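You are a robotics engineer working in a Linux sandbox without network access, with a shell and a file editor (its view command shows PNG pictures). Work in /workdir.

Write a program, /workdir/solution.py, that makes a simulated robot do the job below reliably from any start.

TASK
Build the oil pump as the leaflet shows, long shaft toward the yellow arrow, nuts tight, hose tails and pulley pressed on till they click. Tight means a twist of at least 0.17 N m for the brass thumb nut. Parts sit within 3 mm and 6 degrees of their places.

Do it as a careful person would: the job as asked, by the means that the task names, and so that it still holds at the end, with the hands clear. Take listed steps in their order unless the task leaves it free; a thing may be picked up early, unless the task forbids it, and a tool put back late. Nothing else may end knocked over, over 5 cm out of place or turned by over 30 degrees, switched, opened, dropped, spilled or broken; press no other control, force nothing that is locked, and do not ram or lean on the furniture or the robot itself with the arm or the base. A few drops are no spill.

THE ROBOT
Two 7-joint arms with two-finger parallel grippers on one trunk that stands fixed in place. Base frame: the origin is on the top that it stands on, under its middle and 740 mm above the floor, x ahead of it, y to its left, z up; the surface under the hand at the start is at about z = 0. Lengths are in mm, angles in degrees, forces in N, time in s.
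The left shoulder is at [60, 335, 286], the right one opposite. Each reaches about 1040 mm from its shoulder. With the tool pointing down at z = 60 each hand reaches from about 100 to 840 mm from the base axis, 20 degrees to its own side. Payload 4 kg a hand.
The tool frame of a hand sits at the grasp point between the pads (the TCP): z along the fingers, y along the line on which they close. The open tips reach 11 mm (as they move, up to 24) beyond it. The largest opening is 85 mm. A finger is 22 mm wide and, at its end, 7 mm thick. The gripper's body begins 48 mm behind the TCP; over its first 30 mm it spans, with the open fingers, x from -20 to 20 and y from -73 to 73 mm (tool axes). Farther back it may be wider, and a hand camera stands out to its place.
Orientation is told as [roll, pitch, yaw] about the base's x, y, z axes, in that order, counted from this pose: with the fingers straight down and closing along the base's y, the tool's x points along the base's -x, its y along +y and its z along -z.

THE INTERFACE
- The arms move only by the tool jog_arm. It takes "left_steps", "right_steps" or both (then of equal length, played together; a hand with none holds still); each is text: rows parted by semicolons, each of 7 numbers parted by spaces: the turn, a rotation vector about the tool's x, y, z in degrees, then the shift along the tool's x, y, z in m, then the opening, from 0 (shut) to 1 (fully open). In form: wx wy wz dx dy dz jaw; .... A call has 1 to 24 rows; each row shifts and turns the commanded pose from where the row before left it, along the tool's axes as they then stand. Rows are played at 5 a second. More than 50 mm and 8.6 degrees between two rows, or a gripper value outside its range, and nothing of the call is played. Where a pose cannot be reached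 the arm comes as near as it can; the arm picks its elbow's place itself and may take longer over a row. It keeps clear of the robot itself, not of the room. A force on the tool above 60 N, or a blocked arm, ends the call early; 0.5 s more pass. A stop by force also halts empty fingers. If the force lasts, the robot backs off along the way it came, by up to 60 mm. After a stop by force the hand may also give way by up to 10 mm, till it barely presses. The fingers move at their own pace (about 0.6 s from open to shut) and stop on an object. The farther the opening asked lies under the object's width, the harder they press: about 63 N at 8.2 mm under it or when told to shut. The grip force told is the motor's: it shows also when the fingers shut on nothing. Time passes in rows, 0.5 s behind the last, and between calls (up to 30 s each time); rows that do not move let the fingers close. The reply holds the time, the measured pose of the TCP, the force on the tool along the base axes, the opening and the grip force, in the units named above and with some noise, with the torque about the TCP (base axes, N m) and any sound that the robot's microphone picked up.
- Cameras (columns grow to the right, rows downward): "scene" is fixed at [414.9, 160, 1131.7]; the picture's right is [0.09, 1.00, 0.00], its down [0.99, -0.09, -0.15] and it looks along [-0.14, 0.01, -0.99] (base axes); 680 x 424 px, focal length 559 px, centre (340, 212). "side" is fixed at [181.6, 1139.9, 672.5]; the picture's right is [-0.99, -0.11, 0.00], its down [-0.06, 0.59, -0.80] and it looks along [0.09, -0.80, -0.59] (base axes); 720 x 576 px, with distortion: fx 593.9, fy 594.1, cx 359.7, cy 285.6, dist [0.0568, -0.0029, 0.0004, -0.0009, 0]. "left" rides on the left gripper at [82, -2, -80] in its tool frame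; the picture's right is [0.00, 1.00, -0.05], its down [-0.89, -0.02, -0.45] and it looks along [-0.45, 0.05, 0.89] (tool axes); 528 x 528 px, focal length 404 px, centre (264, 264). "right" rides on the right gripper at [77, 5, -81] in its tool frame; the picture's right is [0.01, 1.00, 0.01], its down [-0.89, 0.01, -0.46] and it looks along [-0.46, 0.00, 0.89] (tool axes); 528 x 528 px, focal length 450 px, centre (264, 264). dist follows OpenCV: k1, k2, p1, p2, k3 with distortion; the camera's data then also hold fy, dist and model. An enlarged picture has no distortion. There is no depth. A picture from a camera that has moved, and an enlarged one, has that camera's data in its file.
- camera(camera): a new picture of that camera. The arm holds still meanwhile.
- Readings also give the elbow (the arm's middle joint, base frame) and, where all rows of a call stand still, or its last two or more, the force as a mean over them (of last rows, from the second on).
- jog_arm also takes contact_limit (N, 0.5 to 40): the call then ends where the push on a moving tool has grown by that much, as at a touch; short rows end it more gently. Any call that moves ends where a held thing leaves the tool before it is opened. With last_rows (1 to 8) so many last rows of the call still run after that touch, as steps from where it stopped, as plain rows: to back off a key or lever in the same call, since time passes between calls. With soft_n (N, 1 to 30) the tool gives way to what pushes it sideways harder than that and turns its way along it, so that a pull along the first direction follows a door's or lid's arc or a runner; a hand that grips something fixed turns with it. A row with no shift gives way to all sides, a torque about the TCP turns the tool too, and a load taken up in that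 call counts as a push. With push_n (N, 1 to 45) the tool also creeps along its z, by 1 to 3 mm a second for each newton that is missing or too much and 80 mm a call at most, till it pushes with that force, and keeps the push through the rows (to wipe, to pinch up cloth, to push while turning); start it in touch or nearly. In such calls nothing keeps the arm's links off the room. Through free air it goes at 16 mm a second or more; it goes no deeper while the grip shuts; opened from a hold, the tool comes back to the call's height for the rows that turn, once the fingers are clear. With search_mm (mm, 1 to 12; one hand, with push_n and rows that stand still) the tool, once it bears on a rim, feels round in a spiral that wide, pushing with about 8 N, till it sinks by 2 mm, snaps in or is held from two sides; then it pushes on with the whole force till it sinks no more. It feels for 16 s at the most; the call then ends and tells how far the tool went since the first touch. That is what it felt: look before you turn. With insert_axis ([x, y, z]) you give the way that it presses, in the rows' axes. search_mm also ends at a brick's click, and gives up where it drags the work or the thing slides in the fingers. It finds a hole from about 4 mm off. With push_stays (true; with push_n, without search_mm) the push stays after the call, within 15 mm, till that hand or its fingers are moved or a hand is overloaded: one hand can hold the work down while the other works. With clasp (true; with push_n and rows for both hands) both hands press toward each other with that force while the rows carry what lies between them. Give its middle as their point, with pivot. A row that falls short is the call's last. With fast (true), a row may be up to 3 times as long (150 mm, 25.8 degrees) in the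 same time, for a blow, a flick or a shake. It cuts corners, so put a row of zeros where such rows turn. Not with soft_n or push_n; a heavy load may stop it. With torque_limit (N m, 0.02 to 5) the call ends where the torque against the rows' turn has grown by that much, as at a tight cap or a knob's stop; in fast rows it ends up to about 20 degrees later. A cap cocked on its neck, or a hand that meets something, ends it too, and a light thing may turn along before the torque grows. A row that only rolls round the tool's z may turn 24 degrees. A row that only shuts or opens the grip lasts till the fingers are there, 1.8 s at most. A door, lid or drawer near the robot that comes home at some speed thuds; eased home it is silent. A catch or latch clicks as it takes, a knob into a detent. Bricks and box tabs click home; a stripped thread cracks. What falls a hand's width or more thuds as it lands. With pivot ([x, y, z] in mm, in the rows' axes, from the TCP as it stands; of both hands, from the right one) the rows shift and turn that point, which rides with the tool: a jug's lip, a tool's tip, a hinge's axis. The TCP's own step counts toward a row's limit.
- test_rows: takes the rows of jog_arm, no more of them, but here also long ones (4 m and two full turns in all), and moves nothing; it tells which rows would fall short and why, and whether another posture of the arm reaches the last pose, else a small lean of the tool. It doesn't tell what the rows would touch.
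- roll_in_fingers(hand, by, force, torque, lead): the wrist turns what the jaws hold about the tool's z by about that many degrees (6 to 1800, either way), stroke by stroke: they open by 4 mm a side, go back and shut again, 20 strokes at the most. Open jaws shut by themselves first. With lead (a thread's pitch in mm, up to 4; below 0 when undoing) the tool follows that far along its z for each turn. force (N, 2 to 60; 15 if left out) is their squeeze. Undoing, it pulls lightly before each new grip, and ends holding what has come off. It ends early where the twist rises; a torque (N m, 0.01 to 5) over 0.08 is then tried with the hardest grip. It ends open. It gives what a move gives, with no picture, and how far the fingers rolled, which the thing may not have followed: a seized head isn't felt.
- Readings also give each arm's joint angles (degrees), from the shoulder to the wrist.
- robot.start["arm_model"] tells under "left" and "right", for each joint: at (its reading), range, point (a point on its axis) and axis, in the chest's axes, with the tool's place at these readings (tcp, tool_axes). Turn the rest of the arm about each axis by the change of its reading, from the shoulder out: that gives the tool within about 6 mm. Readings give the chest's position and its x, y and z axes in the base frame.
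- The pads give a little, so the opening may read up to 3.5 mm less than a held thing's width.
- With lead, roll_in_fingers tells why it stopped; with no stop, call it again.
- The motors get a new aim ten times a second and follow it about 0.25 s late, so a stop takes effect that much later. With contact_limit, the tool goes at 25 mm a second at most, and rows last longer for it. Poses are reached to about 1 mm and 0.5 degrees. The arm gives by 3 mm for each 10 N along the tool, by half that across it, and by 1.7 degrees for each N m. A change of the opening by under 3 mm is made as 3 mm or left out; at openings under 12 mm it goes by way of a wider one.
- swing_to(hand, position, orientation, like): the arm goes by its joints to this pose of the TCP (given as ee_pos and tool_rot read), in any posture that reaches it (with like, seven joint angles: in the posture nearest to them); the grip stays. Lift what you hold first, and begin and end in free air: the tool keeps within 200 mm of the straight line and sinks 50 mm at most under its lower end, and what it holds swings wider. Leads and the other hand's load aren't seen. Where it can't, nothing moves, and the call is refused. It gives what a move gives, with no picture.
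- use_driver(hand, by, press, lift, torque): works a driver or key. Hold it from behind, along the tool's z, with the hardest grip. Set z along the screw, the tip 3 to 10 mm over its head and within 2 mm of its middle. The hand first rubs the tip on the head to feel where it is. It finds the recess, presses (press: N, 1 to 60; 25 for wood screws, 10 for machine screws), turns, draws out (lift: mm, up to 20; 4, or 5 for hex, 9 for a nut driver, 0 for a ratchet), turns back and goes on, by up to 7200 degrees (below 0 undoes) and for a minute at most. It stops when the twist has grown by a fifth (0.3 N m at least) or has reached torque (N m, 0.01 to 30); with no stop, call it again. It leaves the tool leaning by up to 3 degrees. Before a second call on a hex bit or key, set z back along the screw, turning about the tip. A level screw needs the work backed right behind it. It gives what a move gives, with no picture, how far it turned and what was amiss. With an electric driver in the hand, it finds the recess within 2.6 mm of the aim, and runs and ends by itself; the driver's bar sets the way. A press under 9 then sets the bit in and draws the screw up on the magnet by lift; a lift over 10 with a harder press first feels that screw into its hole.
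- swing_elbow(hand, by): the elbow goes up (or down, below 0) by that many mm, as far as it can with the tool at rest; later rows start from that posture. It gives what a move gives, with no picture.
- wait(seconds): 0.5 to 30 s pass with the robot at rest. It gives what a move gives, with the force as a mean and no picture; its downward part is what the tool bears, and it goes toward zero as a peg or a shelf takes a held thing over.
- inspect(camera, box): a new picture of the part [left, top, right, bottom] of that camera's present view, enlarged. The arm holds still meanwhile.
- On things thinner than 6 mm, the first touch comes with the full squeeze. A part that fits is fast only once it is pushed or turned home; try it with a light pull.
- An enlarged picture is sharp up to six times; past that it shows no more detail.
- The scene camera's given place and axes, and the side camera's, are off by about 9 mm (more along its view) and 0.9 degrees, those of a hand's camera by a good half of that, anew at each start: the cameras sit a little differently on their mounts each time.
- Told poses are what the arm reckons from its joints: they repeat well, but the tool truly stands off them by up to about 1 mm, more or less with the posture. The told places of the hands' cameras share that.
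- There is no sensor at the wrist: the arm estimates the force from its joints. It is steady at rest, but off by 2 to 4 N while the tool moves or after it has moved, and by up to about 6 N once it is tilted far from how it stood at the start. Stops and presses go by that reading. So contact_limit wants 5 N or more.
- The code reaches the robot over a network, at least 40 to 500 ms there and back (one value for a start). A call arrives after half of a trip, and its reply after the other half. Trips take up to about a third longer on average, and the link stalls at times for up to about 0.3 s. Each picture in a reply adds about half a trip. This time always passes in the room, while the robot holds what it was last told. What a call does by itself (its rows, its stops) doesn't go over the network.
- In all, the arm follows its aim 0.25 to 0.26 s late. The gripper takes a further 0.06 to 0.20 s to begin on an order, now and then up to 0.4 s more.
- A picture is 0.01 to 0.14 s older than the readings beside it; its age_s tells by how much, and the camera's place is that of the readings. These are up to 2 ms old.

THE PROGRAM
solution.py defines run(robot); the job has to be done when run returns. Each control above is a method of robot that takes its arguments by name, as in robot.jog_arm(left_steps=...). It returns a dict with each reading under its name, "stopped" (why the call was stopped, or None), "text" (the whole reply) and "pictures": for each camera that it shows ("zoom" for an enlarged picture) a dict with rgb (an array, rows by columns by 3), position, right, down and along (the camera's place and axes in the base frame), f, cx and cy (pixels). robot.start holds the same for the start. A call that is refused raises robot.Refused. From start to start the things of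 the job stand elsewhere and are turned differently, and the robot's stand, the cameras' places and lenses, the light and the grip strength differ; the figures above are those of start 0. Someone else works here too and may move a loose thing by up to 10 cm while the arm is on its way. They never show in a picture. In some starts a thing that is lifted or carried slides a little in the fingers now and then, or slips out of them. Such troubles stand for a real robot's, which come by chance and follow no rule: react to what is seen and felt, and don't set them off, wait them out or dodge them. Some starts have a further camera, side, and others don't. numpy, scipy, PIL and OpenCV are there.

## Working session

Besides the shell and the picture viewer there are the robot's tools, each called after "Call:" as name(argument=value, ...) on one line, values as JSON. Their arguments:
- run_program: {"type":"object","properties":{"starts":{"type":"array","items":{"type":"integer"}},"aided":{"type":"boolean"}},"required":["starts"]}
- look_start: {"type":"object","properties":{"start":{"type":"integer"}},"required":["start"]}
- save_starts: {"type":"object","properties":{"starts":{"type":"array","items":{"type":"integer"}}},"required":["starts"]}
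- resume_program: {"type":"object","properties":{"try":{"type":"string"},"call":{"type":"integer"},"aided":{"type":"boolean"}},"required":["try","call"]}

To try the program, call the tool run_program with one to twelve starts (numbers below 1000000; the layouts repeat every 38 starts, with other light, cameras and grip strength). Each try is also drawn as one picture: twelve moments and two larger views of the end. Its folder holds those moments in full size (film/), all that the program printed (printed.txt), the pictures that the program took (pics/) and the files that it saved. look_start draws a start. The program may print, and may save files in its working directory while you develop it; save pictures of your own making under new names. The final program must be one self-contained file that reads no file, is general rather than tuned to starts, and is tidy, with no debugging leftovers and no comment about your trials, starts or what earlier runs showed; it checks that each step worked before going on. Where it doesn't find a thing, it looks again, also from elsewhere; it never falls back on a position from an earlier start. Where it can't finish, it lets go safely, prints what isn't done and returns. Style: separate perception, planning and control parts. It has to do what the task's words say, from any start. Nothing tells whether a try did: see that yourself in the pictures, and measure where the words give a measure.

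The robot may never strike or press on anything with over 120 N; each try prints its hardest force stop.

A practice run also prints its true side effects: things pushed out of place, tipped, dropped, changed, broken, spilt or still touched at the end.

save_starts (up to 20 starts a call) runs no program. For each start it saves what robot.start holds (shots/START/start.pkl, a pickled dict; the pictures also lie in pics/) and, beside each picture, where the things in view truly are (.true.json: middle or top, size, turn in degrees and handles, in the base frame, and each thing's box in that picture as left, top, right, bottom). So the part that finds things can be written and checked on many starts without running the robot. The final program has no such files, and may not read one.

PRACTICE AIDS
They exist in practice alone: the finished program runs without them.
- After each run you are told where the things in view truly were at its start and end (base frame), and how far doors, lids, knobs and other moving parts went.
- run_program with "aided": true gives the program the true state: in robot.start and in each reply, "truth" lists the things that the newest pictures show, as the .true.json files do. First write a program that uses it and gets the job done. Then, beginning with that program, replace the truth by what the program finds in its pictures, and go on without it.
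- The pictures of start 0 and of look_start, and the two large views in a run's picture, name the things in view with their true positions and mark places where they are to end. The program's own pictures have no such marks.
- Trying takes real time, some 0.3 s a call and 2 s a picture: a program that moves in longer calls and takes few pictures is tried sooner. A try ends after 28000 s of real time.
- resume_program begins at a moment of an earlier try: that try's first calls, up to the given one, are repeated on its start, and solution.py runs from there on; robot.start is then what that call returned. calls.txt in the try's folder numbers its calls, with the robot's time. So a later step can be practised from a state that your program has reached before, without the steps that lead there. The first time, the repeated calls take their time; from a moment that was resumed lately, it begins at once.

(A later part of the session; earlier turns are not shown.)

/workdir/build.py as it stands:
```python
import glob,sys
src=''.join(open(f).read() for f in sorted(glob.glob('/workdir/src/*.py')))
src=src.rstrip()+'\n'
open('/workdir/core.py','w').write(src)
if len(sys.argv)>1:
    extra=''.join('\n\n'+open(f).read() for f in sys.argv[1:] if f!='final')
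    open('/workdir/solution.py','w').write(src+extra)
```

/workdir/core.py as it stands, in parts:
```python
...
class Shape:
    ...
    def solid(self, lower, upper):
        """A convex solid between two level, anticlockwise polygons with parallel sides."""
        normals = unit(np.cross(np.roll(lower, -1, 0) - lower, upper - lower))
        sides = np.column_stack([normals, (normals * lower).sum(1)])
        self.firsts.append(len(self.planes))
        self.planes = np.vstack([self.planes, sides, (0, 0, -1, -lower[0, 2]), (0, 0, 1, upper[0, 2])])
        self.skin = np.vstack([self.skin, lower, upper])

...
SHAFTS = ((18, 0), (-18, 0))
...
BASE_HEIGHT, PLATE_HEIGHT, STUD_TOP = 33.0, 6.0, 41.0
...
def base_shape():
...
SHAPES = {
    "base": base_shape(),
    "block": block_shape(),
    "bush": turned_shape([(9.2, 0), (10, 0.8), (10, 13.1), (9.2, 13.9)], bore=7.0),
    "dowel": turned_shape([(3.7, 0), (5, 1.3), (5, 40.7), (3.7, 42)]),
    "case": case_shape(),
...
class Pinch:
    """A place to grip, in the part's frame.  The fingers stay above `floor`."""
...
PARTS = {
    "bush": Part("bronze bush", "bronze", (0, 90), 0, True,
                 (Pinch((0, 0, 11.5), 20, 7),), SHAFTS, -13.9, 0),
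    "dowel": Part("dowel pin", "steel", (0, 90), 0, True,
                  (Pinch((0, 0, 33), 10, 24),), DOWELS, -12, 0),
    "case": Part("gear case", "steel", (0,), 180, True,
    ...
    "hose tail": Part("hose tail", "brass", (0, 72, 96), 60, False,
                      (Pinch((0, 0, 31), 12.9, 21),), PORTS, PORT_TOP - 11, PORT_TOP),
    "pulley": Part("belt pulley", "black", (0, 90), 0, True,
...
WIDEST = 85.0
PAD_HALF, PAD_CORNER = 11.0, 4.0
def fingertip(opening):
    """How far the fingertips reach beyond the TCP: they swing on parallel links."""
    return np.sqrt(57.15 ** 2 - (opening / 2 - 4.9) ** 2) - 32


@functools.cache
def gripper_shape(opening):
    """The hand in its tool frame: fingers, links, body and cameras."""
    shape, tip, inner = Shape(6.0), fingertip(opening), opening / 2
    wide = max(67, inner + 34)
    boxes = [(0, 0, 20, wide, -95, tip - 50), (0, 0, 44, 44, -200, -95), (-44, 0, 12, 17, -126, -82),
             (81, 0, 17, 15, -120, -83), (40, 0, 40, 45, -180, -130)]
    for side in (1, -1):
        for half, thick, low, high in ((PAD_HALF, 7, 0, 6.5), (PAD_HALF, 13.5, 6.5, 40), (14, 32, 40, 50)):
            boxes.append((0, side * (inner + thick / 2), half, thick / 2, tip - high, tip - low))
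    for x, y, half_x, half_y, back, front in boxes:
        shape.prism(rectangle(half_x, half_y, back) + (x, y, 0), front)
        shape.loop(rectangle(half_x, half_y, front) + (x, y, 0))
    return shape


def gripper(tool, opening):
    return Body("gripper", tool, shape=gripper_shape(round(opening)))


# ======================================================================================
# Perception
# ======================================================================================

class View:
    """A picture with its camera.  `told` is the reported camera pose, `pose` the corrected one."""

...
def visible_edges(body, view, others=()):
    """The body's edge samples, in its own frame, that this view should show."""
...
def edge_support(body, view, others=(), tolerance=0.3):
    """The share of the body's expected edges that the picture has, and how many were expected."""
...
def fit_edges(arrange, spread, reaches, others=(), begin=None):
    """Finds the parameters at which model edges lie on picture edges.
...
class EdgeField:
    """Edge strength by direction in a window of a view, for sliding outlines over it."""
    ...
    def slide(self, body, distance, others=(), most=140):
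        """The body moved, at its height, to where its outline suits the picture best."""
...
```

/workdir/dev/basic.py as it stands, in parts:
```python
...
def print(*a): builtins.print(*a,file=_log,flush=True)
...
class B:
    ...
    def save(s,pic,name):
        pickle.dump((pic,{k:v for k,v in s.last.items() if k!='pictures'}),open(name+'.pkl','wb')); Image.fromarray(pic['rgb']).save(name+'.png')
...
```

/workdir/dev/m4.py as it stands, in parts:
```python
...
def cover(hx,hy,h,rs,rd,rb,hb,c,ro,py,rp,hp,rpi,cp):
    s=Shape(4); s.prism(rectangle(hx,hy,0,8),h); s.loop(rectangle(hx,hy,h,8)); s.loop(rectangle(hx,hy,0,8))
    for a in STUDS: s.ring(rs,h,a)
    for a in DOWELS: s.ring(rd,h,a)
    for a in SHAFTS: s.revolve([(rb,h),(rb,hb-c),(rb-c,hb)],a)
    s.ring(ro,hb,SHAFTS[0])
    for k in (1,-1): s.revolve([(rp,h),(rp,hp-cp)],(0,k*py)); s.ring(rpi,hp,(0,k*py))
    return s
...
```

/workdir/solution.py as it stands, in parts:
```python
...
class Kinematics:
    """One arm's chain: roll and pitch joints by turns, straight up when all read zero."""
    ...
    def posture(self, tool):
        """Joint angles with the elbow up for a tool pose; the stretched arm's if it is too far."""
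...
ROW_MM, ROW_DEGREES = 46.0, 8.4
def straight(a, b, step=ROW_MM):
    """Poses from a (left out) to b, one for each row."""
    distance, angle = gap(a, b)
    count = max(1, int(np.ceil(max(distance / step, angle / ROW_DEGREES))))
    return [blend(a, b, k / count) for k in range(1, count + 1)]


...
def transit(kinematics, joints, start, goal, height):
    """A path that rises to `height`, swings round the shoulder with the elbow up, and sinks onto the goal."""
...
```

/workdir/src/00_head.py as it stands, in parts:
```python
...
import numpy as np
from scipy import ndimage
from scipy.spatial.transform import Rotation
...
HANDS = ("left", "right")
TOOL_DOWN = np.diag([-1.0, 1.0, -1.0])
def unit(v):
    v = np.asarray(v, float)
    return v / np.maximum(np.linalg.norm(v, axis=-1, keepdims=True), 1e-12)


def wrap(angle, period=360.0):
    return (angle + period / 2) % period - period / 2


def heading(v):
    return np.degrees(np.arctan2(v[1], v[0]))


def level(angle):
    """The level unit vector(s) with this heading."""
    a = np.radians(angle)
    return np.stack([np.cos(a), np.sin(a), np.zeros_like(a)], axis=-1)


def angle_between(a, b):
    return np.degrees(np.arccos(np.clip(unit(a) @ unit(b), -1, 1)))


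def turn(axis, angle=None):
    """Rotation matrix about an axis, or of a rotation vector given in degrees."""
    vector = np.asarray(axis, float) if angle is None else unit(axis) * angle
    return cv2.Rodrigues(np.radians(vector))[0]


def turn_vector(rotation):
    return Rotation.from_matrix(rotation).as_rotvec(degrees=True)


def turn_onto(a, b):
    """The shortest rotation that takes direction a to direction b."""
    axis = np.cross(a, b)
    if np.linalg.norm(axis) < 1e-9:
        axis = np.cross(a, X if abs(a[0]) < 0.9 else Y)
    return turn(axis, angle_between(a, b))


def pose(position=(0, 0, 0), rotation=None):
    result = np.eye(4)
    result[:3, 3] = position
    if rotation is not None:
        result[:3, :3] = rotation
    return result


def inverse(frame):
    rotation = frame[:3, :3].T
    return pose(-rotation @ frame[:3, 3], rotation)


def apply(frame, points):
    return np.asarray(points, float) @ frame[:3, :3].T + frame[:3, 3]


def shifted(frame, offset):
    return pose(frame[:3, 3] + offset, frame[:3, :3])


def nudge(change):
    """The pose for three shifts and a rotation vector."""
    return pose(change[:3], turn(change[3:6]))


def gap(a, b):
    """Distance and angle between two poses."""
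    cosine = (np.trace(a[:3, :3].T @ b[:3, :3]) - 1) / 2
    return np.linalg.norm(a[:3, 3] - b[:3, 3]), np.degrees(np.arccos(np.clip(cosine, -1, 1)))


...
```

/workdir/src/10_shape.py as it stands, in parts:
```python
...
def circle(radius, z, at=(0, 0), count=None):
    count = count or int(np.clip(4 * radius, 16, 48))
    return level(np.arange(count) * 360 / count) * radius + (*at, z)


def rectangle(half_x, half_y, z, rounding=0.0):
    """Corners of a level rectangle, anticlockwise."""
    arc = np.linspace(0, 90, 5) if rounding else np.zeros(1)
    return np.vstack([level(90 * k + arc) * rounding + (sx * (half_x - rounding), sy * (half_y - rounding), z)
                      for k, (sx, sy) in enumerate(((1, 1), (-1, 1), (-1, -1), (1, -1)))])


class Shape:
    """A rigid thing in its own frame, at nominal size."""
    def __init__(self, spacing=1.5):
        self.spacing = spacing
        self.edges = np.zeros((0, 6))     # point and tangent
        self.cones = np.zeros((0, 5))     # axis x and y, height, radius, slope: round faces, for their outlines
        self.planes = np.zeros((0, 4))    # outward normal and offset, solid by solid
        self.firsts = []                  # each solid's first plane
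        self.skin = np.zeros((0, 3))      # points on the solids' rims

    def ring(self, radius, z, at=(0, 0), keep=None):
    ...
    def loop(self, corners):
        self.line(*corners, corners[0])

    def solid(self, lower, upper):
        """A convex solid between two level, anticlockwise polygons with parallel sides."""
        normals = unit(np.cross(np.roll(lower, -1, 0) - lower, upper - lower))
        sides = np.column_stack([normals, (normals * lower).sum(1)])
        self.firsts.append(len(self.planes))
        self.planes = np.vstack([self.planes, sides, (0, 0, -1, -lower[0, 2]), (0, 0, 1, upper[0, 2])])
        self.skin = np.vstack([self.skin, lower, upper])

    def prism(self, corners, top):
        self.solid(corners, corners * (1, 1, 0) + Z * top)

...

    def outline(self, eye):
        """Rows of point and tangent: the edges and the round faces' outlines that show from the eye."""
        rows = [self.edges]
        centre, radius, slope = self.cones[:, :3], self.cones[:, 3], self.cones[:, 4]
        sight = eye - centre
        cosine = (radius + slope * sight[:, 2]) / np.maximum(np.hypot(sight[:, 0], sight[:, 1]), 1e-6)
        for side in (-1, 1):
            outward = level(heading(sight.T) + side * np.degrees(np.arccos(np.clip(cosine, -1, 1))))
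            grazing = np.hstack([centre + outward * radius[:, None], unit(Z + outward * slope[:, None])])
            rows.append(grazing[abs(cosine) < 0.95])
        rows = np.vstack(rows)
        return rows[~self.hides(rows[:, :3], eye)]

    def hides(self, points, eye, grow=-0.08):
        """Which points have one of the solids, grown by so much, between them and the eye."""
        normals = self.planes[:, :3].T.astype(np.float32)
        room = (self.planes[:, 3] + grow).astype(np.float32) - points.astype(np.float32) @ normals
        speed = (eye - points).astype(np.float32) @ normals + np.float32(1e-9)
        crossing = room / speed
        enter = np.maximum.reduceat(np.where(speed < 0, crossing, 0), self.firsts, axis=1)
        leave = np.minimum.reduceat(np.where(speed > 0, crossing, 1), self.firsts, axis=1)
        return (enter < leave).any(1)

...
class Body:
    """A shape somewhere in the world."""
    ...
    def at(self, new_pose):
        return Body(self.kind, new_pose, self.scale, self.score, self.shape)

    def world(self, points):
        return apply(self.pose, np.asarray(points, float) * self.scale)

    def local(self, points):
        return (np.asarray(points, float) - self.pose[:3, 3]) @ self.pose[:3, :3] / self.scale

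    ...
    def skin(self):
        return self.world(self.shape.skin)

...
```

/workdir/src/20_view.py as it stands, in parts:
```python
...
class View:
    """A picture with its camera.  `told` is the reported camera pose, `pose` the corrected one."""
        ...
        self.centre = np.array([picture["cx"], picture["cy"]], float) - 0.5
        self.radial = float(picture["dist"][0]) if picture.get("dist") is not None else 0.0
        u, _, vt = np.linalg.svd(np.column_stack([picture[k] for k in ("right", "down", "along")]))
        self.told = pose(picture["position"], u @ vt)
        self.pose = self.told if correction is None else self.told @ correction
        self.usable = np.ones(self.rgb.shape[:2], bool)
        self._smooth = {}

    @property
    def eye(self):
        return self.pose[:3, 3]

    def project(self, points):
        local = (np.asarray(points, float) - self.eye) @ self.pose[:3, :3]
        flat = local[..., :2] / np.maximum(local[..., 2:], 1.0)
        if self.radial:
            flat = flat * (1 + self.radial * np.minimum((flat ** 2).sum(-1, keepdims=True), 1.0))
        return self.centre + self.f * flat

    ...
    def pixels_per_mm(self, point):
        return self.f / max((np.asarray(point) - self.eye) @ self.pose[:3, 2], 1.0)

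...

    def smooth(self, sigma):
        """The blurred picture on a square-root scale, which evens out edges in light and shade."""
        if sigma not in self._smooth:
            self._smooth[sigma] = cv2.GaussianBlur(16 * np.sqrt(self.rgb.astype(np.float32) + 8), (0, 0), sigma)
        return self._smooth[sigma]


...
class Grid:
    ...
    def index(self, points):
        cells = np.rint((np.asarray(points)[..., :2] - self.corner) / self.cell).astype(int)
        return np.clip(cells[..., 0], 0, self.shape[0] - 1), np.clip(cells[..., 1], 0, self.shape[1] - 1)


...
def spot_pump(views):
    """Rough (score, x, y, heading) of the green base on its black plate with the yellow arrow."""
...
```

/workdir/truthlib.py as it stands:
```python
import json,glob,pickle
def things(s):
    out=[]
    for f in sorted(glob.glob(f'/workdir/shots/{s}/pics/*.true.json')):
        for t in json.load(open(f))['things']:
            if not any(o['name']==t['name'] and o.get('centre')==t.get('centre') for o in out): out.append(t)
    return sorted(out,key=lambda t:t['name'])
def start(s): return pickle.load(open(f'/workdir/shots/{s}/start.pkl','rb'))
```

```bash
cd /workdir && python3 - <<'E'
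s=open('src/15_parts.py').read()
s=s[:s.index('@functools.cache')]+'''@functools.cache
def gripper_shape(opening, whole):
    """The fingers and their links in the tool frame; the whole hand has its body and cameras too."""
    shape, tip, inner = Shape(6.0), fingertip(opening), opening / 2
    boxes = [(0, 0, 20, max(67, inner + 34), -95, tip - 50), (0, 0, 44, 44, -200, -95), (-44, 0, 12, 17, -126, -82),
             (82, 0, 22, 21, -120, -74), (40, 0, 40, 45, -180, -130)] if whole else []
    for side in (1, -1):
        for half, thick, low, high in ((PAD_HALF, 7, 0, 6.5), (PAD_HALF, 13.5, 6.5, 40), (14, 32, 40, 70)):
            boxes.append((0, side * (inner + thick / 2), half, thick / 2, tip - high, tip - low))
    for x, y, half_x, half_y, back, front in boxes:
        shape.prism(rectangle(half_x, half_y, back) + (x, y, 0), front)
        shape.loop(rectangle(half_x, half_y, front) + (x, y, 0))
    return shape


def gripper(tool, opening, whole=True):
    return Body("gripper", tool, shape=gripper_shape(round(opening), whole))


def post(x, y, radius, height):
    shape = Shape()
    shape.prism(circle(radius, -20, (x, y), 16), height)
    return Body("post", pose(), shape=shape)


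'''
open('src/15_parts.py','w').write(s)
s=open('src/10_shape.py').read()
s=s.replace('''    def outline(self, eye):''','''    def include(self, other, frame):
        """Adds another shape, standing upright at this pose."""
        rotation = frame[:3, :3].T
        normals = other.planes[:, :3] @ rotation
        self.firsts += [len(self.planes) + first for first in other.firsts]
        self.planes = np.vstack([self.planes, np.column_stack([normals, other.planes[:, 3] + normals @ frame[:3, 3]])])
        self.edges = np.vstack([self.edges,
                                np.hstack([apply(frame, other.edges[:, :3]), other.edges[:, 3:] @ rotation])])
        self.cones = np.vstack([self.cones, np.hstack([apply(frame, other.cones[:, :3]), other.cones[:, 3:]])])
        self.skin = np.vstack([self.skin, apply(frame, other.skin)])

    def outline(self, eye):''')
s=s.replace('''    @property
    def middle(self):
        return (self''','''    @functools.cached_property
    def surface(self):
        """Points spread over the rims and edges, one to a cell of 3 mm."""
        points = np.vstack([self.skin, self.edges[:, :3]])
        return points[np.unique(np.rint(points / 3), axis=0, return_index=True)[1]]

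    @functools.cached_property
    def middle(self):
        return (self''').replace('''    @property
    def reach(self):
        return np.linalg''','''    @functools.cached_property
    def reach(self):
        return np.linalg''')
s=s.replace('''    def hides(self, points, eye, grow=-0.08):
        return self.shape''','''    def clearance(self, other):
        return min(self.distance(other.world(other.shape.surface)).min(),
                   other.distance(self.world(self.shape.surface)).min())

    def hides(self, points, eye, grow=-0.08):
        return self.shape''')
open('src/10_shape.py','w').write(s)
s=open('src/20_view.py').read()
s=s.replace('''    def project(self, points):''','''    def seen_from(self, camera):
        """The same picture with another camera pose."""
        other = copy.copy(self)
        other.pose = camera
        return other

    def project(self, points):''')
s=s.replace('''    def smooth(self, sigma):''','''    def cover(self, bodies, margin=0.0):
        """The mask of the pixels that these bodies, grown by a margin in mm, cover."""
        mask = np.zeros(self.usable.shape, np.uint8)
        for body in bodies:
            pixels = np.clip(self.project(body.skin), -2e4, 2e4)
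            stroke = round(2 * margin * min(self.pixels_per_mm(body.middle), 40))
            for corners in np.split(np.rint(pixels).astype(np.int32), body.shape.rims[1:]):
                hull = cv2.convexHull(corners)
                cv2.fillConvexPoly(mask, hull, 1)
                if stroke:
                    cv2.polylines(mask, [hull], True, 1, stroke)
        return mask.astype(bool)

    def smooth(self, sigma):''')
open('src/20_view.py','w').write(s)
s=open('src/10_shape.py').read()
s=s.replace('''        self.skin = np.zeros((0, 3))      # points on the solids' rims
''','''        self.skin = np.zeros((0, 3))      # the solids' corners
        self.rims = []                    # each solid's first corner
''').replace('''        self.firsts.append(len(self.planes))
''','''        self.firsts.append(len(self.planes))
        self.rims.append(len(self.skin))
''').replace('''for first in other.firsts]
''','''for first in other.firsts]
        self.rims += [len(self.skin) + first for first in other.rims]
''')
open('src/10_shape.py','w').write(s)
E
cat > src/28_measure.py <<'E'
def refit(body, views, spread, reaches, others=(), about=None):
    """The body at the pose that suits the views; `spread` is its freedom in the frame `about`."""
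    about = pose(body.middle) if about is None else about
    relative = inverse(about) @ body.pose

    def arrange(change):
        moved = body.at(about @ nudge(change) @ relative)
        return [(moved, view) for view in views]

    found = arrange(fit_edges(arrange, spread, reaches, others))[0][0]
    shares, counts = np.array([edge_support(found, view, others) for view in views]).T
    found.score = float(shares @ counts / max(counts.sum(), 12))
    return found


def best(bodies):
    return max(bodies, key=lambda body: body.score)


def locate_base(view, rough, scales):
    """The pump's base in one view, from a pose that may be off by 30 mm and 12 degrees."""
    edges = EdgeField(view, rough.middle, 170, 0.6)
    guess = best(edges.slide(Body("base", rough.pose @ pose(rotation=turn(Z * yaw)), scale, shape=rough.shape), 30)
                 for yaw in range(-12, 13, 2) for scale in scales)
    return refit(guess, [view], (3, 3, 10, 1, 1, 2), (3, 2, 1.2, 0.8))


def calibrate(views, rough):
    """The base, and how the hand's camera really sits, from views all round the base."""
    sightings = [locate_base(view, rough, (0.9, 0.925, 0.95, 0.975, 1.0, 1.03)) for view in views]
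    corners = rectangle(60, 45, 0)
    spread = np.array([30, 30, 15, 10, 0.04, 5, 5, 5, 0.5, 0.5, 0.5])

    def arrange(values):
        base = Body("base", rough.pose @ pose(values[:3], turn(Z * values[3])), rough.scale + values[4])
        wobbles = values[11:].reshape(-1, 3) if len(values) > 11 else np.zeros((len(views), 3))
        return [(base, view.seen_from(shifted(view.told @ nudge(values[5:11]), wobble)))
                for view, wobble in zip(views, wobbles)]

    def misses(values):
        pixels = [(view.project(base.world(corners)) - raw.project(seen.world(corners))) * seen.score
                  for (base, view), raw, seen in zip(arrange(values), views, sightings)]
        return np.r_[np.ravel(pixels), 0.3 * values / spread]

    begin = least_squares(misses, np.zeros(11), x_scale=spread, loss="soft_l1").x
    wobble = np.full(3 * len(views), 0.15)
    values = fit_edges(arrange, np.r_[spread, wobble], (1.5, 1, 0.7, 0.5), begin=np.r_[begin, 0 * wobble])
    base = arrange(values)[0][0]
    base.score = float(np.median([edge_support(*pair)[0] for pair in arrange(values)]))
    return base, nudge(values[5:11])


def resting(body, height):
    """The body raised or lowered until it touches a level support."""
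    return body.at(shifted(body.pose, Z * (height - body.skin[:, 2].min())))


def measure_loose(body, view, others, doubt):
    """A loose part measured anew; it may be `doubt` mm from where it was thought to be."""
    if doubt > 1.5:
        body = EdgeField(view, body.middle, body.reach + doubt + 4, 60 / (body.reach + 15)).slide(body, doubt, others)
    if abs(body.axis[2]) > 0.999:
        return refit(body, [view], (2, 2, 0.1, 0.02, 0.02, 4), (2, 1.2, 0.7, 0.4), others)
    about = pose(body.middle, turn_onto(Z, body.axis) @ turn(Z * heading(body.axis)))
    return refit(body, [view], (0.3, 2, 2, 4, 1, 5), (2, 1.2, 0.7, 0.4), others, about)


def measure_held(body, view, others, tool):
    """A part in the fingers measured anew: it can slide and turn between the pads."""
    return refit(body, [view], (2, 1, 2, 0.3, 3, 3), (2.5, 1.5, 0.8, 0.4, 0.25), others, tool @ pose(15 * Z))


def measure_pump(pump, view, others):
    return refit(pump, [view], (1, 1, 0.1, 0.01, 0.01, 0.03), (1.5, 0.9, 0.5, 0.3), others, pump.pose)


E
sed -i 's/^from scipy import ndimage/from scipy import ndimage\nfrom scipy.optimize import least_squares/' src/00_head.py
cat > src/50_plan.py <<'E'
class Scene:
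    """What is known of the bench: the pump as built so far, the loose parts and the rest."""

    def __init__(self, pump, fixed):
        self.pump = pump
        self.fixed = fixed
        self.loose = []
        self.fitted = {}      # (kind, place): pose in the pump's nominal frame

    @property
    def bench(self):
        return self.pump.world((0, 0, -BASE_HEIGHT))[2]

    def bodies(self, but=None):
        return [body for body in [self.pump] + self.fixed + self.loose if body is not but]

    def seat(self, kind, place, height=None, yaw=0.0):
        """A part at its place in the pump, seated or with its underside at another nominal height."""
        height = PARTS[kind].home if height is None else height
        rotation = self.pump.pose[:3, :3] @ turn(Z * yaw)
        return Body(kind, pose(self.pump.world((*place, height)), rotation), self.pump.scale)

    def build_in(self, kind, place, body):
        yaw = heading(body.pose[:, 0]) - heading(self.pump.pose[:, 0])
        self.fitted[kind, place] = pose((*place, PARTS[kind].home), turn(Z * yaw))
        shape = base_shape()
        for (name, _), frame in self.fitted.items():
            shape.include(SHAPES[name], frame)
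        self.pump = Body("base", self.pump.pose, self.pump.scale, shape=shape)

    def clearance(self, tool, opening, but=None, enough=12.0):
        """The room round the hand at this pose, up to `enough`."""
        hand = gripper(tool, opening)
        points = hand.world(hand.shape.surface)
        spare = np.where(hand.shape.surface[:, 2] < -40, 0, enough + 2)
        room = min(enough, (points[:, 2] - self.bench + spare).min())
        for body in self.bodies(but):
            if room > 0 and hand.distance(body.middle[None])[0] < body.reach + room:
                room = min(room, hand.clearance(body))
        return room


@dataclass
class Grasp:
    hand: str
    tool: np.ndarray          # the tool's pose when it grips
    width: float
    opening: float = WIDEST
    cost: float = 0.0
    goal: Body = None         # the part where this grasp can put it


def pad_reach(direction, tip):
    """How far a pad reaches from the TCP along a direction in the tool's frame."""
    return (PAD_HALF - PAD_CORNER) * abs(direction[0]) + (tip - PAD_CORNER) * direction[2] + PAD_CORNER + 1.0 * abs(
        2 * direction[0] * direction[2])


def pinch_pose(body, pinch, rotation, support):
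    """The tool pose with this rotation that gets most of the pads on the pinch, and how many mm that is."""
    tip, point = fingertip(pinch.width * body.scale), body.world(pinch.point)
    x, depth = np.meshgrid(np.arange(-9, 9.1, 0.5), np.arange(2, 12, 0.25))
    spots = np.stack([x, 0 * x, tip - depth], -1)
    purchase = np.minimum(PAD_HALF - abs(x), depth) + 0.02 * (depth - abs(x))
    limits = [(-Z, point[2] - support - 1.5)]
    if body.axis @ rotation[:, 2] < 0.1:
        limits.append((-body.axis, (pinch.point[2] - pinch.floor) * body.scale))
    for direction, room in limits:
        direction = direction @ rotation
        purchase[pad_reach(direction, tip) - spots @ direction > room] = 0
    spot = np.unravel_index(purchase.argmax(), purchase.shape)
    return pose(point - rotation @ spots[spot], rotation), purchase[spot]


def pinch_poses(body):
    """(tool pose, width, cost) of the ways to take a loose part."""
    support = body.skin[:, 2].min()
    for pinch in PARTS[body.kind].pinches:
        if pinch.across:
            closings = [side * body.pose[:3, :3] @ pinch.across for side in (1, -1)]
        elif abs(body.axis[2]) > 0.98:
            closings = unit(np.cross(body.axis, level(np.arange(0, 360, 15))))
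        else:
            closings = [side * unit(np.cross(body.axis, Z)) for side in (1, -1)]
        for closing in closings:
            across = unit(np.cross(closing, -Z))
            upright = np.column_stack([across, closing, np.cross(across, closing)])
            lean = np.degrees(np.arctan2(-body.axis @ across, -body.axis @ upright[:, 2]))
            for tilt in np.arange(-60, 61, 15) + wrap(lean, 15):
                if abs(tilt) < pinch.most_tilt + 1:
                    tool, purchase = pinch_pose(body, pinch, upright @ turn(Y * tilt), support)
                    if purchase > 2.4:
                        yield tool, pinch.width * body.scale, 3 * max(0.0, 6 - purchase)


def reach_cost(kinematics, tool):
    """How awkward a tool pose, and the way down to it, is for an arm."""
    margin = min(kinematics.margin(kinematics.posture(shifted(tool, offset)))
                 for offset in (0 * Z, 90 * Z, -50 * tool[:3, 2]))
    tilt = angle_between(tool[:3, 2], -Z)
    return np.inf if margin < 0 else 0.5 * max(0.0, 25 - margin) + tilt / 3 + tilt ** 2 / 150


def room_cost(room):
    return np.inf if room < 0.5 else 40 / room


def turned_goals(goal, held, tool):
    """The goal in each of its equivalent turns."""
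    if PARTS[goal.kind].period >= 180:
        yaws = np.arange(0, 360, PARTS[goal.kind].period)
    else:
        yaws = np.arange(0, 360, 15) - heading((goal.pose @ inverse(held.pose) @ tool)[:, 1])
    return [goal.at(pose(goal.pose[:3, 3], turn(Z * yaw) @ goal.pose[:3, :3])) for yaw in yaws]


def plan_grasp(scene, arms, body, goals):
    """The best grasp with which one hand can take the body and put it at one of the goals, or None."""
    known = {}

    def goal_cost(arm, tool, width):
        key = (arm.hand, *np.rint(tool[:3, 3] / 2), *np.rint(tool[:3, :3].ravel() * 20))
        if key not in known:
            known[key] = reach_cost(arm.kinematics, tool) + abs(arm.kinematics.posture(tool)[6]) / 40
            if np.isfinite(known[key]):
                known[key] += room_cost(scene.clearance(shifted(tool, 4 * Z), width + 8, body, 4.0))
        return known[key]

    options = [Grasp(arm.hand, tool, width, cost=cost + reach_cost(arm.kinematics, tool) + arm.reluctance(tool))
               for tool, width, cost in pinch_poses(body) for arm in arms.values()]
    chosen = Grasp("", pose(), 0, cost=np.inf)
    for grasp in sorted(options, key=lambda option: option.cost):
        if grasp.cost + room_cost(12) + room_cost(4) >= chosen.cost:
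            break
        rooms = []
        for slack, dearer in ((7, 0), (4, 3), (2, 12)):
            opening = min(WIDEST, grasp.width + 2 * slack)
            swept = grasp.tool @ pose(Z * (fingertip(grasp.width) - fingertip(opening)))
            rooms.append((room_cost(scene.clearance(swept, opening, body)) + dearer, opening))
            if rooms[0][0] < room_cost(6):
                break
        extra, grasp.opening = min(rooms)
        if grasp.cost + extra >= chosen.cost:
            continue
        hold = inverse(body.pose) @ grasp.tool
        ends = [turned for goal in goals for turned in turned_goals(goal, body, grasp.tool)]
        costs = [goal_cost(arms[grasp.hand], end.pose @ hold, grasp.width) for end in ends]
        grasp.cost, grasp.goal = grasp.cost + extra + min(costs), ends[int(np.argmin(costs))]
        chosen = min(chosen, grasp, key=lambda option: option.cost)
    return chosen if np.isfinite(chosen.cost) else None


E
cat > src/60_arm.py <<'E'
# ======================================================================================
# Control
# ======================================================================================

class Setback(Exception):
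    """A step did not work out and has to be tried anew."""


class Arm:
    """One arm with its gripper and camera."""

    def __init__(self, robot, hand):
        self.robot, self.hand = robot, hand
        self.kinematics = Kinematics(robot.start, hand)
        self._read(robot.start)
        self.jaw = WIDEST
        self.correction = np.eye(4)
        self.lens = View(robot.start["pictures"][hand])
        self.mount = inverse(self.pose) @ self.lens.told
        self.shunned = []         # tool poses that did not work

    def _read(self, reply):
        rotation = Rotation.from_euler("xyz", reply[f"{self.hand}_tool_rot"], degrees=True).as_matrix()
        self.pose = pose(reply[f"{self.hand}_ee_pos"], rotation @ TOOL_DOWN)
        self.joints = np.array(reply[f"{self.hand}_joint angles"], float)
        self.force = np.array(reply[f"{self.hand}_force"], float)
        self.opening = float(reply[f"{self.hand}_opening"])
        self.stopped, self.text = reply["stopped"], reply["text"]

    def call(self, control, **arguments):
        self._read(getattr(self.robot, control)(**arguments))

    def play(self, poses, **options):
        """Moves through tool poses, one to a row.  Tells whether all rows were played."""
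        for first in range(0, len(poses), 24):
            rows = []
            for a, b in itertools.pairwise([poses[first - 1] if first else self.pose] + poses[first:first + 24]):
                step = inverse(a) @ b
                numbers = (*turn_vector(step[:3, :3]), *step[:3, 3] / 1000, self.jaw / WIDEST)
                rows.append(" ".join(f"{number:.6f}" for number in numbers))
            self.call("jog_arm", **{f"{self.hand}_steps": "; ".join(rows)}, **options)
            if self.stopped:
                return False
        return True

    def move(self, goal, step=ROW_MM, **options):
        return self.play(straight(self.pose, goal, step), **options)

    def settle(self, goal, within=0.6):
        """Works off what is left of the way to a pose in free air."""
        for _ in range(3):
            distance, angle = gap(self.pose, goal)
            if distance < within and angle < within / 2:
                break
            self.move(goal, 12)

    def grip(self, opening):
        self.jaw = float(np.clip(opening, 0, WIDEST))
        self.play([self.pose])

    def press(self, force, rows=8, **options):
        """Pushes straight down.  Tells whether something clicked."""
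        axis = [round(float(value), 5) for value in -Z @ self.pose[:3, :3]]
        self.play([self.pose] * rows, push_n=force, insert_axis=axis, **options)
        return "click" in self.text.lower()

    def fingers(self):
        return gripper(self.pose, self.opening, whole=False)

    def look(self, point=None, radius=None):
        """A new view from the hand: the whole picture, or enlarged round a point."""
        if point is None:
            picture = self.robot.camera(camera=self.hand)["pictures"][self.hand]
        else:
            lens = self.lens.seen_from(self.pose @ self.mount @ self.correction)
            size = min(lens.usable.shape)
            half = int(np.clip(radius * lens.pixels_per_mm(point), size / 12, size / 2))
            u, v = np.clip(lens.project(point), half, size - half).astype(int).tolist()
            box = [u - half, v - half, u + half, v + half]
            picture = self.robot.inspect(camera=self.hand, box=box)["pictures"]["zoom"]
        return View(picture, self.correction)

    def reluctance(self, tool):
        """The cost of bringing this hand to a pose: its way there, and bad experience."""
        failures = sum(d < 15 and a < 25 for d, a in (gap(tool, shunned) for shunned in self.shunned))
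        return 40 * failures + abs(self.kinematics.posture(tool) - self.joints).max() / 40


E
cat > dev/log.py <<'E'
import pickle,time,builtins,os,traceback
from PIL import Image
np.set_printoptions(suppress=True,precision=2,linewidth=200)
_log=open('log.txt','w'); _t0=time.time(); _n=[0]
def log(*a): builtins.print('%.0f #%d'%(time.time()-_t0,_n[0]),*[round(float(x),3) if isinstance(x,(float,np.floating)) else x for x in a],file=_log,flush=True)
def snap(tag,v,bodies=(),others=()):
    im=v.rgb.copy()
    for b,col in zip(bodies,itertools.cycle([(255,0,0),(0,90,255),(255,0,255),(0,255,255)])):
        rows=visible_edges(b,v,[o for o in list(others)+list(bodies) if o is not b])
        for u in v.project(b.world(rows[:,:3])): cv2.circle(im,(int(round(u[0]*16)),int(round(u[1]*16))),18,col,-1,cv2.LINE_AA,4)
    Image.fromarray(im).save('d%03d_%s.jpg'%(_n[0],tag.replace(' ','')),quality=88)
class Spy:
    def __init__(s,r): s.r=r; s.start=r.start; s.Refused=r.Refused; s.truth={}; s.last=None
    def __getattr__(s,name):
        f=getattr(s.r,name)
        def g(**k):
            _n[0]+=1
            try: r=f(**k)
            except Exception as e: log('REFUSED',name,str(e)[:300]); raise
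            s.last=r
            if name not in('camera','inspect'):
                h=k.get('hand') or ('left' if 'left_steps' in k else 'right')
                rest=[l for l in r['text'].split('\n') if l and not l.startswith(('left_','right_','t:','chest'))]
                if h+'_ee_pos' in r: log('  ',name[:4],h[0],k.get(h+'_steps','').count(';')+1,{a:b for a,b in k.items() if 'steps' not in a and a not in('hand','insert_axis')} or '','t',r['t'],r[h+'_ee_pos'],r[h+'_tool_rot'],'F',r[h+'_force'],'M',r[h+'_moment'],'o',r[h+'_opening'],r[h+'_finger_force'],'q3',r[h+'_joint angles'][2],r['stopped'] or '',' | '.join(rest)[:400])
                else: log(name,r['text'][:300])
            return r
        return g
E
cat > dev/exp1.py <<'E'
def rel(a,b):
    d=inverse(a)@b; return np.r_[d[:3,3],turn_vector(d[:3,:3])]
def go(arm,goal,height):
    arm.play(transit(arm.kinematics,arm.joints,arm.pose,goal,height)); arm.settle(goal,1.5)
def truth_bodies(T,scene):
    out=[]
    for t in T:
        kind=[k for k,p in PARTS.items() if p.name==t['name']]
        if not kind: continue
        k=kind[0]; R=turn(Z*(t['yaw']+(180 if k=='cover' else 0)))@turn(Y*t['tilt'])
        b=Body(k,pose(t['centre'],R)@pose(-SHAPES[k].middle*scene.pump.scale),scene.pump.scale)
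        low=b.skin[:,2].min()-scene.bench
        out.append(resting(b,scene.bench+(0 if low<3 else 5 if k=='dowel' else 6*b.scale)))
    return out
def run(robot):
    try: run2(Spy(robot))
    except Exception: log(traceback.format_exc())
def run2(robot):
    sc,x,y,yaw=spot_pump([View(p) for p in robot.start['pictures'].values()])
    arms={h:Arm(robot,h) for h in HANDS}
    scene=Scene(Body('base',pose([x,y,28],turn(Z,yaw)),.96),[post(0,0,60,400)]+[post(*a.kinematics.shoulder[:2],65,350) for a in arms.values()])
    def easiest(a,poses): return min(poses,key=lambda p:np.abs(a.kinematics.posture(p)-a.joints).max()+20*max(0,10-a.kinematics.margin(a.kinematics.posture(p))))
    def park(a):
        az=heading(scene.pump.middle-a.kinematics.shoulder)+(70 if a.hand=='left' else -70)
        go(a,easiest(a,[pose(a.kinematics.shoulder+level(az)*270+Z*100,turn(Z*w)@TOOL_DOWN) for w in range(0,360,20)]),330)
    active=[None]
    def use(h):
        if active[0]!=h: park(arms['left' if h=='right' else 'right'])
        active[0]=h; return arms[h]
    pumps={}
    for h in HANDS:
        a=use(h); c=scene.pump.pose[:3,3]; az=heading(c-a.kinematics.shoulder)
        order=1 if wrap(heading(a.pose[:3,0])-az)<0 else -1
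        V=[]
        for w,z,tilt,off in ((-120,150,0,0),(-40,220,0,20),(40,130,0,0),(120,150,0,0)):
            R=turn(Z,az+180+w*order)@TOOL_DOWN@turn(Y*tilt)
            go(a,pose(c-R[:,2]*z-R[:,0]*off,R),130); v=a.look(c+Z*10,85); v.usable=~v.cover([a.fingers()],3); V.append(v)
        pumps[h],a.correction=calibrate(V,scene.pump); scene.pump=pumps[h]
        log(h,'cal',pumps[h].pose[:3,3],heading(pumps[h].pose[:,0]),pumps[h].scale,pumps[h].score,rel(np.eye(4),a.correction))
    scene.loose=truth_bodies(robot.start['truth'],scene); log([(b.kind,b.middle) for b in scene.loose])
    s=scene.pump.scale
    for kind,part in PARTS.items():
      for place in part.places:
        log('=====',kind,place); t=time.time()
        plans=[(plan_grasp(scene,arms,b,[scene.seat(kind,place,-6 if kind=='bush' else None)]),b) for b in scene.loose if b.kind==kind]
        g,b=min([p for p in plans if p[0]],key=lambda p:p[0].cost); log('plan',g.hand,g.cost,g.opening,angle_between(g.tool[:3,2],-Z),time.time()-t)
        a=use(g.hand); a.jaw=g.opening; scene.loose.remove(b)
        scene.pump=scene.pump.at(pumps[g.hand].pose)
        go(a,g.tool@pose(-Z*(b.skin[:,2].max()-g.tool[2,3]+50)),170)
        v=a.look(b.middle,b.reach+12); m=measure_loose(b,v,[a.fingers()]+scene.bodies(),6); snap(kind+'_loose',v,[m],[a.fingers()]); log('loose',rel(b.pose,m.pose),m.score)
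        tool=m.pose@inverse(b.pose)@g.tool
        a.move(tool@pose(-Z*12),15); a.move(tool,5,contact_limit=8); log('off',rel(tool,a.pose))
        a.grip(0)
        v=a.look(m.middle,m.reach+4); m1=measure_loose(m,v,[a.fingers()],0); m2=measure_held(m1,v,[a.fingers()],a.pose); snap(kind+'_grip',v,[m2],[a.fingers()])
        log('gripped',g.width,(m1.pose[:3,3]-m.pose[:3,3])@a.pose[:3,:3],m1.score,'free',(m2.pose[:3,3]-m1.pose[:3,3])@a.pose[:3,:3],turn_vector(m2.pose[:3,:3]@m1.pose[:3,:3].T)@a.pose[:3,:3],m2.score,'pinch',apply(inverse(a.pose),m1.world(part.pinches[0].point)))
        hold=inverse(a.pose)@m1.pose; free=inverse(a.pose)@m2.pose
        a.move(shifted(a.pose,Z*25),10)
        gy=heading(g.goal.pose[:,0])-heading(scene.pump.pose[:,0])
        if kind=='short gear':
            ly=heading(scene.fitted['long gear',SHAFTS[0]][:,0]); gy+=wrap(18-ly-gy,36)
        above=lambda d:shifted(scene.seat(kind,place,part.mouth,gy).pose,Z*d)@inverse(hold)
        go(a,above(12),a.pose[2,3]+100)
        held=m1.at(a.pose@hold)
        v=a.look(held.middle,held.reach+4); m3=measure_held(held,v,[a.fingers(),scene.pump],a.pose); snap(kind+'_held',v,[m3],[a.fingers()])
        log('held',(m3.pose[:3,3]-held.pose[:3,3])@a.pose[:3,:3],turn_vector(m3.pose[:3,:3]@held.pose[:3,:3].T)@a.pose[:3,:3],m3.score)
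        hold=inverse(a.pose)@m3.pose
        if kind!='hose tail': hold=hold@inverse(m2.pose)@m1.pose
        v=a.look(scene.pump.world((*place,min(part.mouth,30))),50 if held.reach<60 else 100); p=measure_pump(scene.pump,v,[a.fingers(),m3]); snap(kind+'_pump',v,[p,m3],[a.fingers()])
        log('pump',(p.pose[:3,3]-scene.pump.pose[:3,3])@a.pose[:3,:3],p.score); scene.pump=p
        a.move(above(3),5); log('off',rel(above(3),a.pose))
        depth=(part.mouth-(-6 if kind=='bush' else part.home))*s
        def height(): return scene.pump.local((a.pose@hold)[:3,3])
        if kind=='nut':
            a.play(straight(a.pose,above(1),5)+straight(above(1),above(-depth),2),contact_limit=6); log('touch',height())
            a.call('roll_in_fingers',hand=a.hand,by=720,lead=1.0,torque=0.25); log('rolled',height())
            v=a.look(scene.pump.world((*place,40)),25); snap('nut_roll',v,[m1.at(a.pose@hold),scene.pump],[a.fingers()])
            for i in range(3):
                a.call('roll_in_fingers',hand=a.hand,by=1800,lead=1.0,torque=0.25); log('rolled',height())
                v=a.look(scene.pump.world((*place,40)),25); snap('nut_roll',v,[m1.at(a.pose@hold),scene.pump],[a.fingers()])
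                log([(t['centre'],t['yaw']) for t in robot.last.get('truth',[]) if t['name']==part.name])
                if 'twist' in a.text: break
        else:
            a.play(straight(a.pose,above(1),5)+straight(above(1),above(-depth),3),contact_limit=10); log('touch',height())
            if kind in('hose tail','pulley'):
                a.press(42,rows=12); log('pressed',height())
            elif a.pose[2,3]>above(-depth)[2,3]+1.5:
                a.press(20,search_mm=3); log('searched',height())
        a.grip(g.width+8)
        a.move(shifted(a.pose,Z*45),15)
        seat=scene.seat(kind,place,None,gy)
        v=a.look(seat.middle,seat.reach+15); f=refit(seat,[v],(.1,.1,3,.02,.02,3),(2.5,1.5,.8,.4),[a.fingers(),scene.pump.at(shifted(scene.pump.pose,-Z))]); snap(kind+'_seat',v,[f],[a.fingers(),scene.pump.at(shifted(scene.pump.pose,-Z))])
        log('seat',scene.pump.local(f.pose[:3,3]),f.score,[(scene.pump.local(t['centre'])-SHAPES[kind].middle,t['tilt']) for t in robot.last.get('truth',[]) if t['name']==part.name])
        scene.build_in(kind,place,f)
    park(a)
E
python3 build.py dev/log.py dev/exp1.py && python3 - <<'E'
import sys; sys.path.insert(0,'/workdir/dev')
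import os; os.chdir('/tmp')
sys.path.insert(0,'/workdir')
from truthlib import *
from solution import *
class R: start=start(0)
arms={h:Arm(R,h) for h in HANDS}
sc,x,y,yaw=spot_pump([View(p) for p in R.start['pictures'].values()])
scene=Scene(Body('base',pose([x,y,31],turn(Z,yaw)),.95),[post(0,0,60,400)]+[post(*a.kinematics.shoulder[:2],65,350) for a in arms.values()])
scene.loose=truth_bodies(things(0),scene)
for kind,part in PARTS.items():
  for place in part.places:
    t=time.time()
    plans=[(plan_grasp(scene,arms,b,[scene.seat(kind,place,-6 if kind=='bush' else None)]),b) for b in scene.loose if b.kind==kind]
    print(kind,[(g.hand,round(g.cost),round(g.opening),round(angle_between(g.tool[:3,2],-Z))) if g else None for g,b in plans],round(time.time()-t,1))
    g,b=min([p for p in plans if p[0]],key=lambda p:p[0].cost); scene.loose.remove(b); scene.build_in(kind,place,g.goal)
E
```

```text
bush [('left', 30, 33, 0), ('left', 31, 33, 0)] 0.5
bush [('left', 30, 33, 0)] 0.2
dowel [('left', 28, 24, 0), ('left', 26, 24, 0)] 1.0
dowel [('right', 21, 24, 0)] 0.2
case [('left', 34, 36, 0)] 0.1
long gear [('right', 17, 25, 0)] 0.2
short gear [('right', 14, 25, 0)] 0.4
cover [('left', 35, 73, 0)] 0.0
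nut [('left', 27, 38, 0), ('left', 27, 38, 0), ('left', 37, 38, 0), ('left', 34, 38, 0)] 2.0
nut [('left', 20, 38, 0), ('left', 30, 38, 0), ('left', 27, 38, 0)] 1.0
nut [('left', 31, 38, 0), ('left', 28, 38, 0)] 1.4
nut [('left', 35, 38, 0)] 1.0
hose tail [None, None] 0.3Traceback (most recent call last):
  File "<stdin>", line 16, in <module>
ValueError: min() iterable argument is empty
```

```bash
cd /workdir && cat > dev/p1.py <<'E'
import sys; sys.path.insert(0,'/workdir/dev')
import os; os.chdir('/tmp')
sys.path.insert(0,'/workdir')
from truthlib import *
from solution import *
class R: start=start(0)
arms={h:Arm(R,h) for h in HANDS}
sc,x,y,yaw=spot_pump([View(p) for p in R.start['pictures'].values()])
scene=Scene(Body('base',pose([x,y,31],turn(Z,yaw)),.95),[post(0,0,60,400)]+[post(*a.kinematics.shoulder[:2],65,350) for a in arms.values()])
scene.loose=[b for b in truth_bodies(things(0),scene) if b.kind=='hose tail']
for kind,part in list(PARTS.items())[:7]:
  for place in part.places: scene.build_in(kind,place,scene.seat(kind,place))
for b in scene.loose:
  for tool,w,c in pinch_poses(b):
    hold=inverse(b.pose)@tool
    ends=[e.pose@hold for e in turned_goals(scene.seat('hose tail',PORTS[0]),b,tool)]
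    print(round(angle_between(tool[:3,2],-Z)),round(angle_between(tool[:3,2],-b.axis)),'cam up',tool[2,0]>0,round(c),[round(reach_cost(a.kinematics,tool),0) for a in arms.values()],round(scene.clearance(tool,20,b),1),[round(min(reach_cost(a.kinematics,e) for e in ends),0) for a in arms.values()],max(round(scene.clearance(shifted(e,4*Z),21,b),1) for e in ends))
E
python3 dev/p1.py
```

```text
6 90 cam up False 5 [np.float64(2.0), np.float64(7.0)] 12.0 [inf, np.float64(91.0)] 5.4
9 105 cam up True 4 [np.float64(8.0), np.float64(15.0)] 12.0 [inf, np.float64(120.0)] -9.0
24 120 cam up True 5 [np.float64(21.0), inf] 12.0 [np.float64(146.0), inf] -57.1
39 135 cam up True 6 [np.float64(33.0), inf] 12.0 [inf, inf] -97.2
54 150 cam up True 6 [inf, inf] 12.0 [inf, inf] -123.7
54 150 cam up False 6 [inf, np.float64(45.0)] -16.1 [inf, inf] -124.3
39 135 cam up False 6 [np.float64(31.0), np.float64(23.0)] 12.0 [inf, inf] -108.5
24 120 cam up False 5 [np.float64(12.0), np.float64(12.0)] 12.0 [np.float64(142.0), inf] -78.3
9 105 cam up False 4 [np.float64(4.0), np.float64(4.0)] 12.0 [np.float64(113.0), np.float64(117.0)] -46.3
6 90 cam up True 5 [np.float64(2.0), np.float64(7.0)] 12.0 [np.float64(86.0), np.float64(86.0)] -16.8
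6 90 cam up False 5 [np.float64(4.0), inf] -10.0 [inf, np.float64(91.0)] 5.4
9 105 cam up True 4 [np.float64(8.0), np.float64(6.0)] -19.0 [inf, np.float64(120.0)] -9.0
24 120 cam up True 5 [np.float64(22.0), np.float64(12.0)] -19.2 [np.float64(146.0), inf] -57.1
39 135 cam up True 6 [inf, np.float64(25.0)] -18.0 [inf, inf] -97.2
54 150 cam up True 6 [inf, np.float64(37.0)] -19.7 [inf, inf] -123.7
54 150 cam up False 6 [np.float64(40.0), inf] -16.1 [inf, inf] -124.3
39 135 cam up False 6 [np.float64(28.0), np.float64(28.0)] -18.0 [inf, inf] -108.5
24 120 cam up False 5 [np.float64(17.0), inf] -19.2 [np.float64(142.0), inf] -78.3
9 105 cam up False 4 [np.float64(8.0), inf] -19.0 [np.float64(113.0), np.float64(117.0)] -46.3
6 90 cam up True 5 [np.float64(4.0), inf] -10.0 [np.float64(86.0), np.float64(86.0)] -16.8
```

```bash
cd /workdir && python3 - <<'E'
s=open('src/15_parts.py').read()
a=s.index('    boxes = [(0, 0, 20'); b=s.index('    for side in (1, -1):\n        for half, thick')
s=s[:a]+'''    boxes = []
    if whole:
        shape.solid(rectangle(20, max(66, inner + 34), tip - 86), rectangle(20, inner + 34, tip - 50))
        shape.loop(rectangle(20, inner + 34, tip - 50))
        boxes = [(0, 0, 20, max(66, inner + 34), -95, tip - 86), (0, 0, 42, 42, -200, -80), (-44, 0, 12, 17, -126, -82),
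                 (82, 0, 22, 21, -120, -74), (40, 0, 40, 45, -180, -130)]
'''+s[b:]
s=s.replace("(14, 32, 40, 70)","(14, 32, 40, 60)").replace("Pinch((0, 0, 31), 12.9, 21)","Pinch((0, 0, 34), 12.9, 15)")
open('src/15_parts.py','w').write(s)
s=open('src/50_plan.py').read()
s=s.replace('''    return (PAD_HALF - PAD_CORNER) * abs(direction[0]) + (tip - PAD_CORNER) * direction[2] + PAD_CORNER + 1.0 * abs(
        2 * direction[0] * direction[2])''','''    return (PAD_HALF - PAD_CORNER) * abs(direction[0]) + (tip - PAD_CORNER) * direction[2] + PAD_CORNER''')
s=s.replace("support - 1.5","support - 1.2")
open('src/50_plan.py','w').write(s)
E
python3 build.py dev/log.py dev/exp1.py && python3 dev/p1.py | sed 's/np.float64//g' | awk '$2<95'
```

```text
51 45 cam up False 3 [(34.0), inf] -10.3 [inf, (28.0)] 6.7
36 60 cam up False 3 [(21.0), inf] 12.0 [inf, (47.0)] 4.4
21 75 cam up False 3 [(10.0), (20.0)] 12.0 [inf, (67.0)] 5.6
6 90 cam up False 2 [(2.0), (7.0)] 12.0 [inf, (91.0)] 4.9
6 90 cam up True 2 [(2.0), (7.0)] 12.0 [(86.0), (86.0)] -21.0
21 75 cam up True 3 [(10.0), inf] 12.0 [(63.0), (62.0)] 5.6
36 60 cam up True 3 [(27.0), inf] 12.0 [(44.0), (44.0)] 4.4
51 45 cam up True 3 [inf, inf] 12.0 [(28.0), (28.0)] 6.7
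51 45 cam up False 3 [(34.0), inf] -10.3 [inf, (28.0)] 6.7
36 60 cam up False 3 [(21.0), inf] 8.7 [inf, (47.0)] 4.4
21 75 cam up False 3 [(10.0), inf] 1.1 [inf, (67.0)] 5.6
6 90 cam up False 2 [(4.0), inf] -9.9 [inf, (91.0)] 4.9
6 90 cam up True 2 [(4.0), inf] -9.9 [(86.0), (86.0)] -21.0
21 75 cam up True 3 [(20.0), inf] 1.1 [(63.0), (62.0)] 5.6
36 60 cam up True 3 [inf, inf] 8.7 [(44.0), (44.0)] 4.4
51 45 cam up True 3 [inf, inf] 9.3 [(28.0), (28.0)] 6.7
```

```bash
cd /workdir && python3 - <<'E'
s=open('dev/exp1.py').read()
s=s.replace("        g,b=min([p for p in plans","        if not any(p[0] for p in plans): log('NO PLAN'); continue\n        g,b=min([p for p in plans")
open('dev/exp1.py','w').write(s)
E
python3 build.py dev/log.py dev/exp1.py; python3 -c "
from truthlib import *
print(start(0)['arm_model']['left']['range'])"
```

```text
[[-175.0, 175.0], [-126.0, 126.0], [-175.0, 175.0], [2.0, 145.0], [-175.0, 175.0], [-117.0, 117.0], [-175.0, 175.0]]
```

Call:
run_program(starts=[0], aided=true)

```text
start 0: the program ran to its end; ended at 430 s after 295 calls; force stops 0; side effects: none; picture: runs/008_start0/film.png
truly, at the start (base frame, mm): gear case middle [236.0, 511.0, 9.0], turned 77.0 degrees; pump cover middle [427.0, 705.0, 12.0], turned 178.0 degrees; long shaft gear middle [203.0, 253.0, 41.0], turned -104.0 degrees; short shaft gear middle [460.0, 197.0, 22.0], turned 170.0 degrees; bronze bush middle [463.0, 261.0, 6.0], turned 67.0 degrees; dowel pin middle [183.0, -30.0, 25.0], turned -155.0 degrees; bronze bush middle [241.0, -139.0, 6.0], turned 43.0 degrees; dowel pin middle [209.0, -64.0, 25.0], turned 145.0 degrees; hose tail middle [361.0, -103.0, 8.0], turned 176.0 degrees; hose tail middle [418.0, 295.0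, 8.0], turned 66.0 degrees; brass thumb nut middle [393.0, 534.0, 10.0], turned 127.0 degrees; brass thumb nut middle [275.0, 712.0, 10.0], turned -44.0 degrees; brass thumb nut middle [345.0, 394.0, 10.0], turned -16.0 degrees; brass thumb nut middle [357.0, 457.0, 10.0], turned -18.0 degrees; belt pulley middle [392.0, 90.0, 7.0], turned -16.0 degrees; oil pump leaflet middle [621.0, 132.0, 129.0], turned -102.0 degrees
truly, at the end (base frame, mm): gear case middle [329.0, 269.0, 42.0], turned -97.0 degrees; pump cover middle [444.0, 705.0, 12.0], turned 178.0 degrees; long shaft gear middle [331.0, 286.0, 61.0], turned 15.0 degrees; short shaft gear middle [460.0, 197.0, 22.0], turned 170.0 degrees; bronze bush middle [463.0, 261.0, 6.0], turned 67.0 degrees; dowel pin middle [323.0, 220.0, 44.0], turned -20.0 degrees; bronze bush middle [241.0, -139.0, 6.0], turned 43.0 degrees; dowel pin middle [335.0, 318.0, 44.0], turned -153.0 degrees; hose tail middle [362.0, -103.0, 8.0], turned 177.0 degrees; hose tail middle [418.0, 295.0, 8.0], turned 66.0 degrees; brass thumb nut middle [393.0, 534.0, 10.0], turned 127.0 degrees; brass thumb nut middle [275.0, 713.0, 10.0], turned -44.0 degrees; brass thumb nut middle [345.0, 394.0, 10.0], turned -16.0 degrees; brass thumb nut middle [357.0, 457.0, 10.0], turned -18.0 degrees; belt pulley middle [392.0, 90.0, 7.0], turned -16.0 degrees; jerrycan cap middle [527.0, -323.0, 190.0], turned -59.0 degrees
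```

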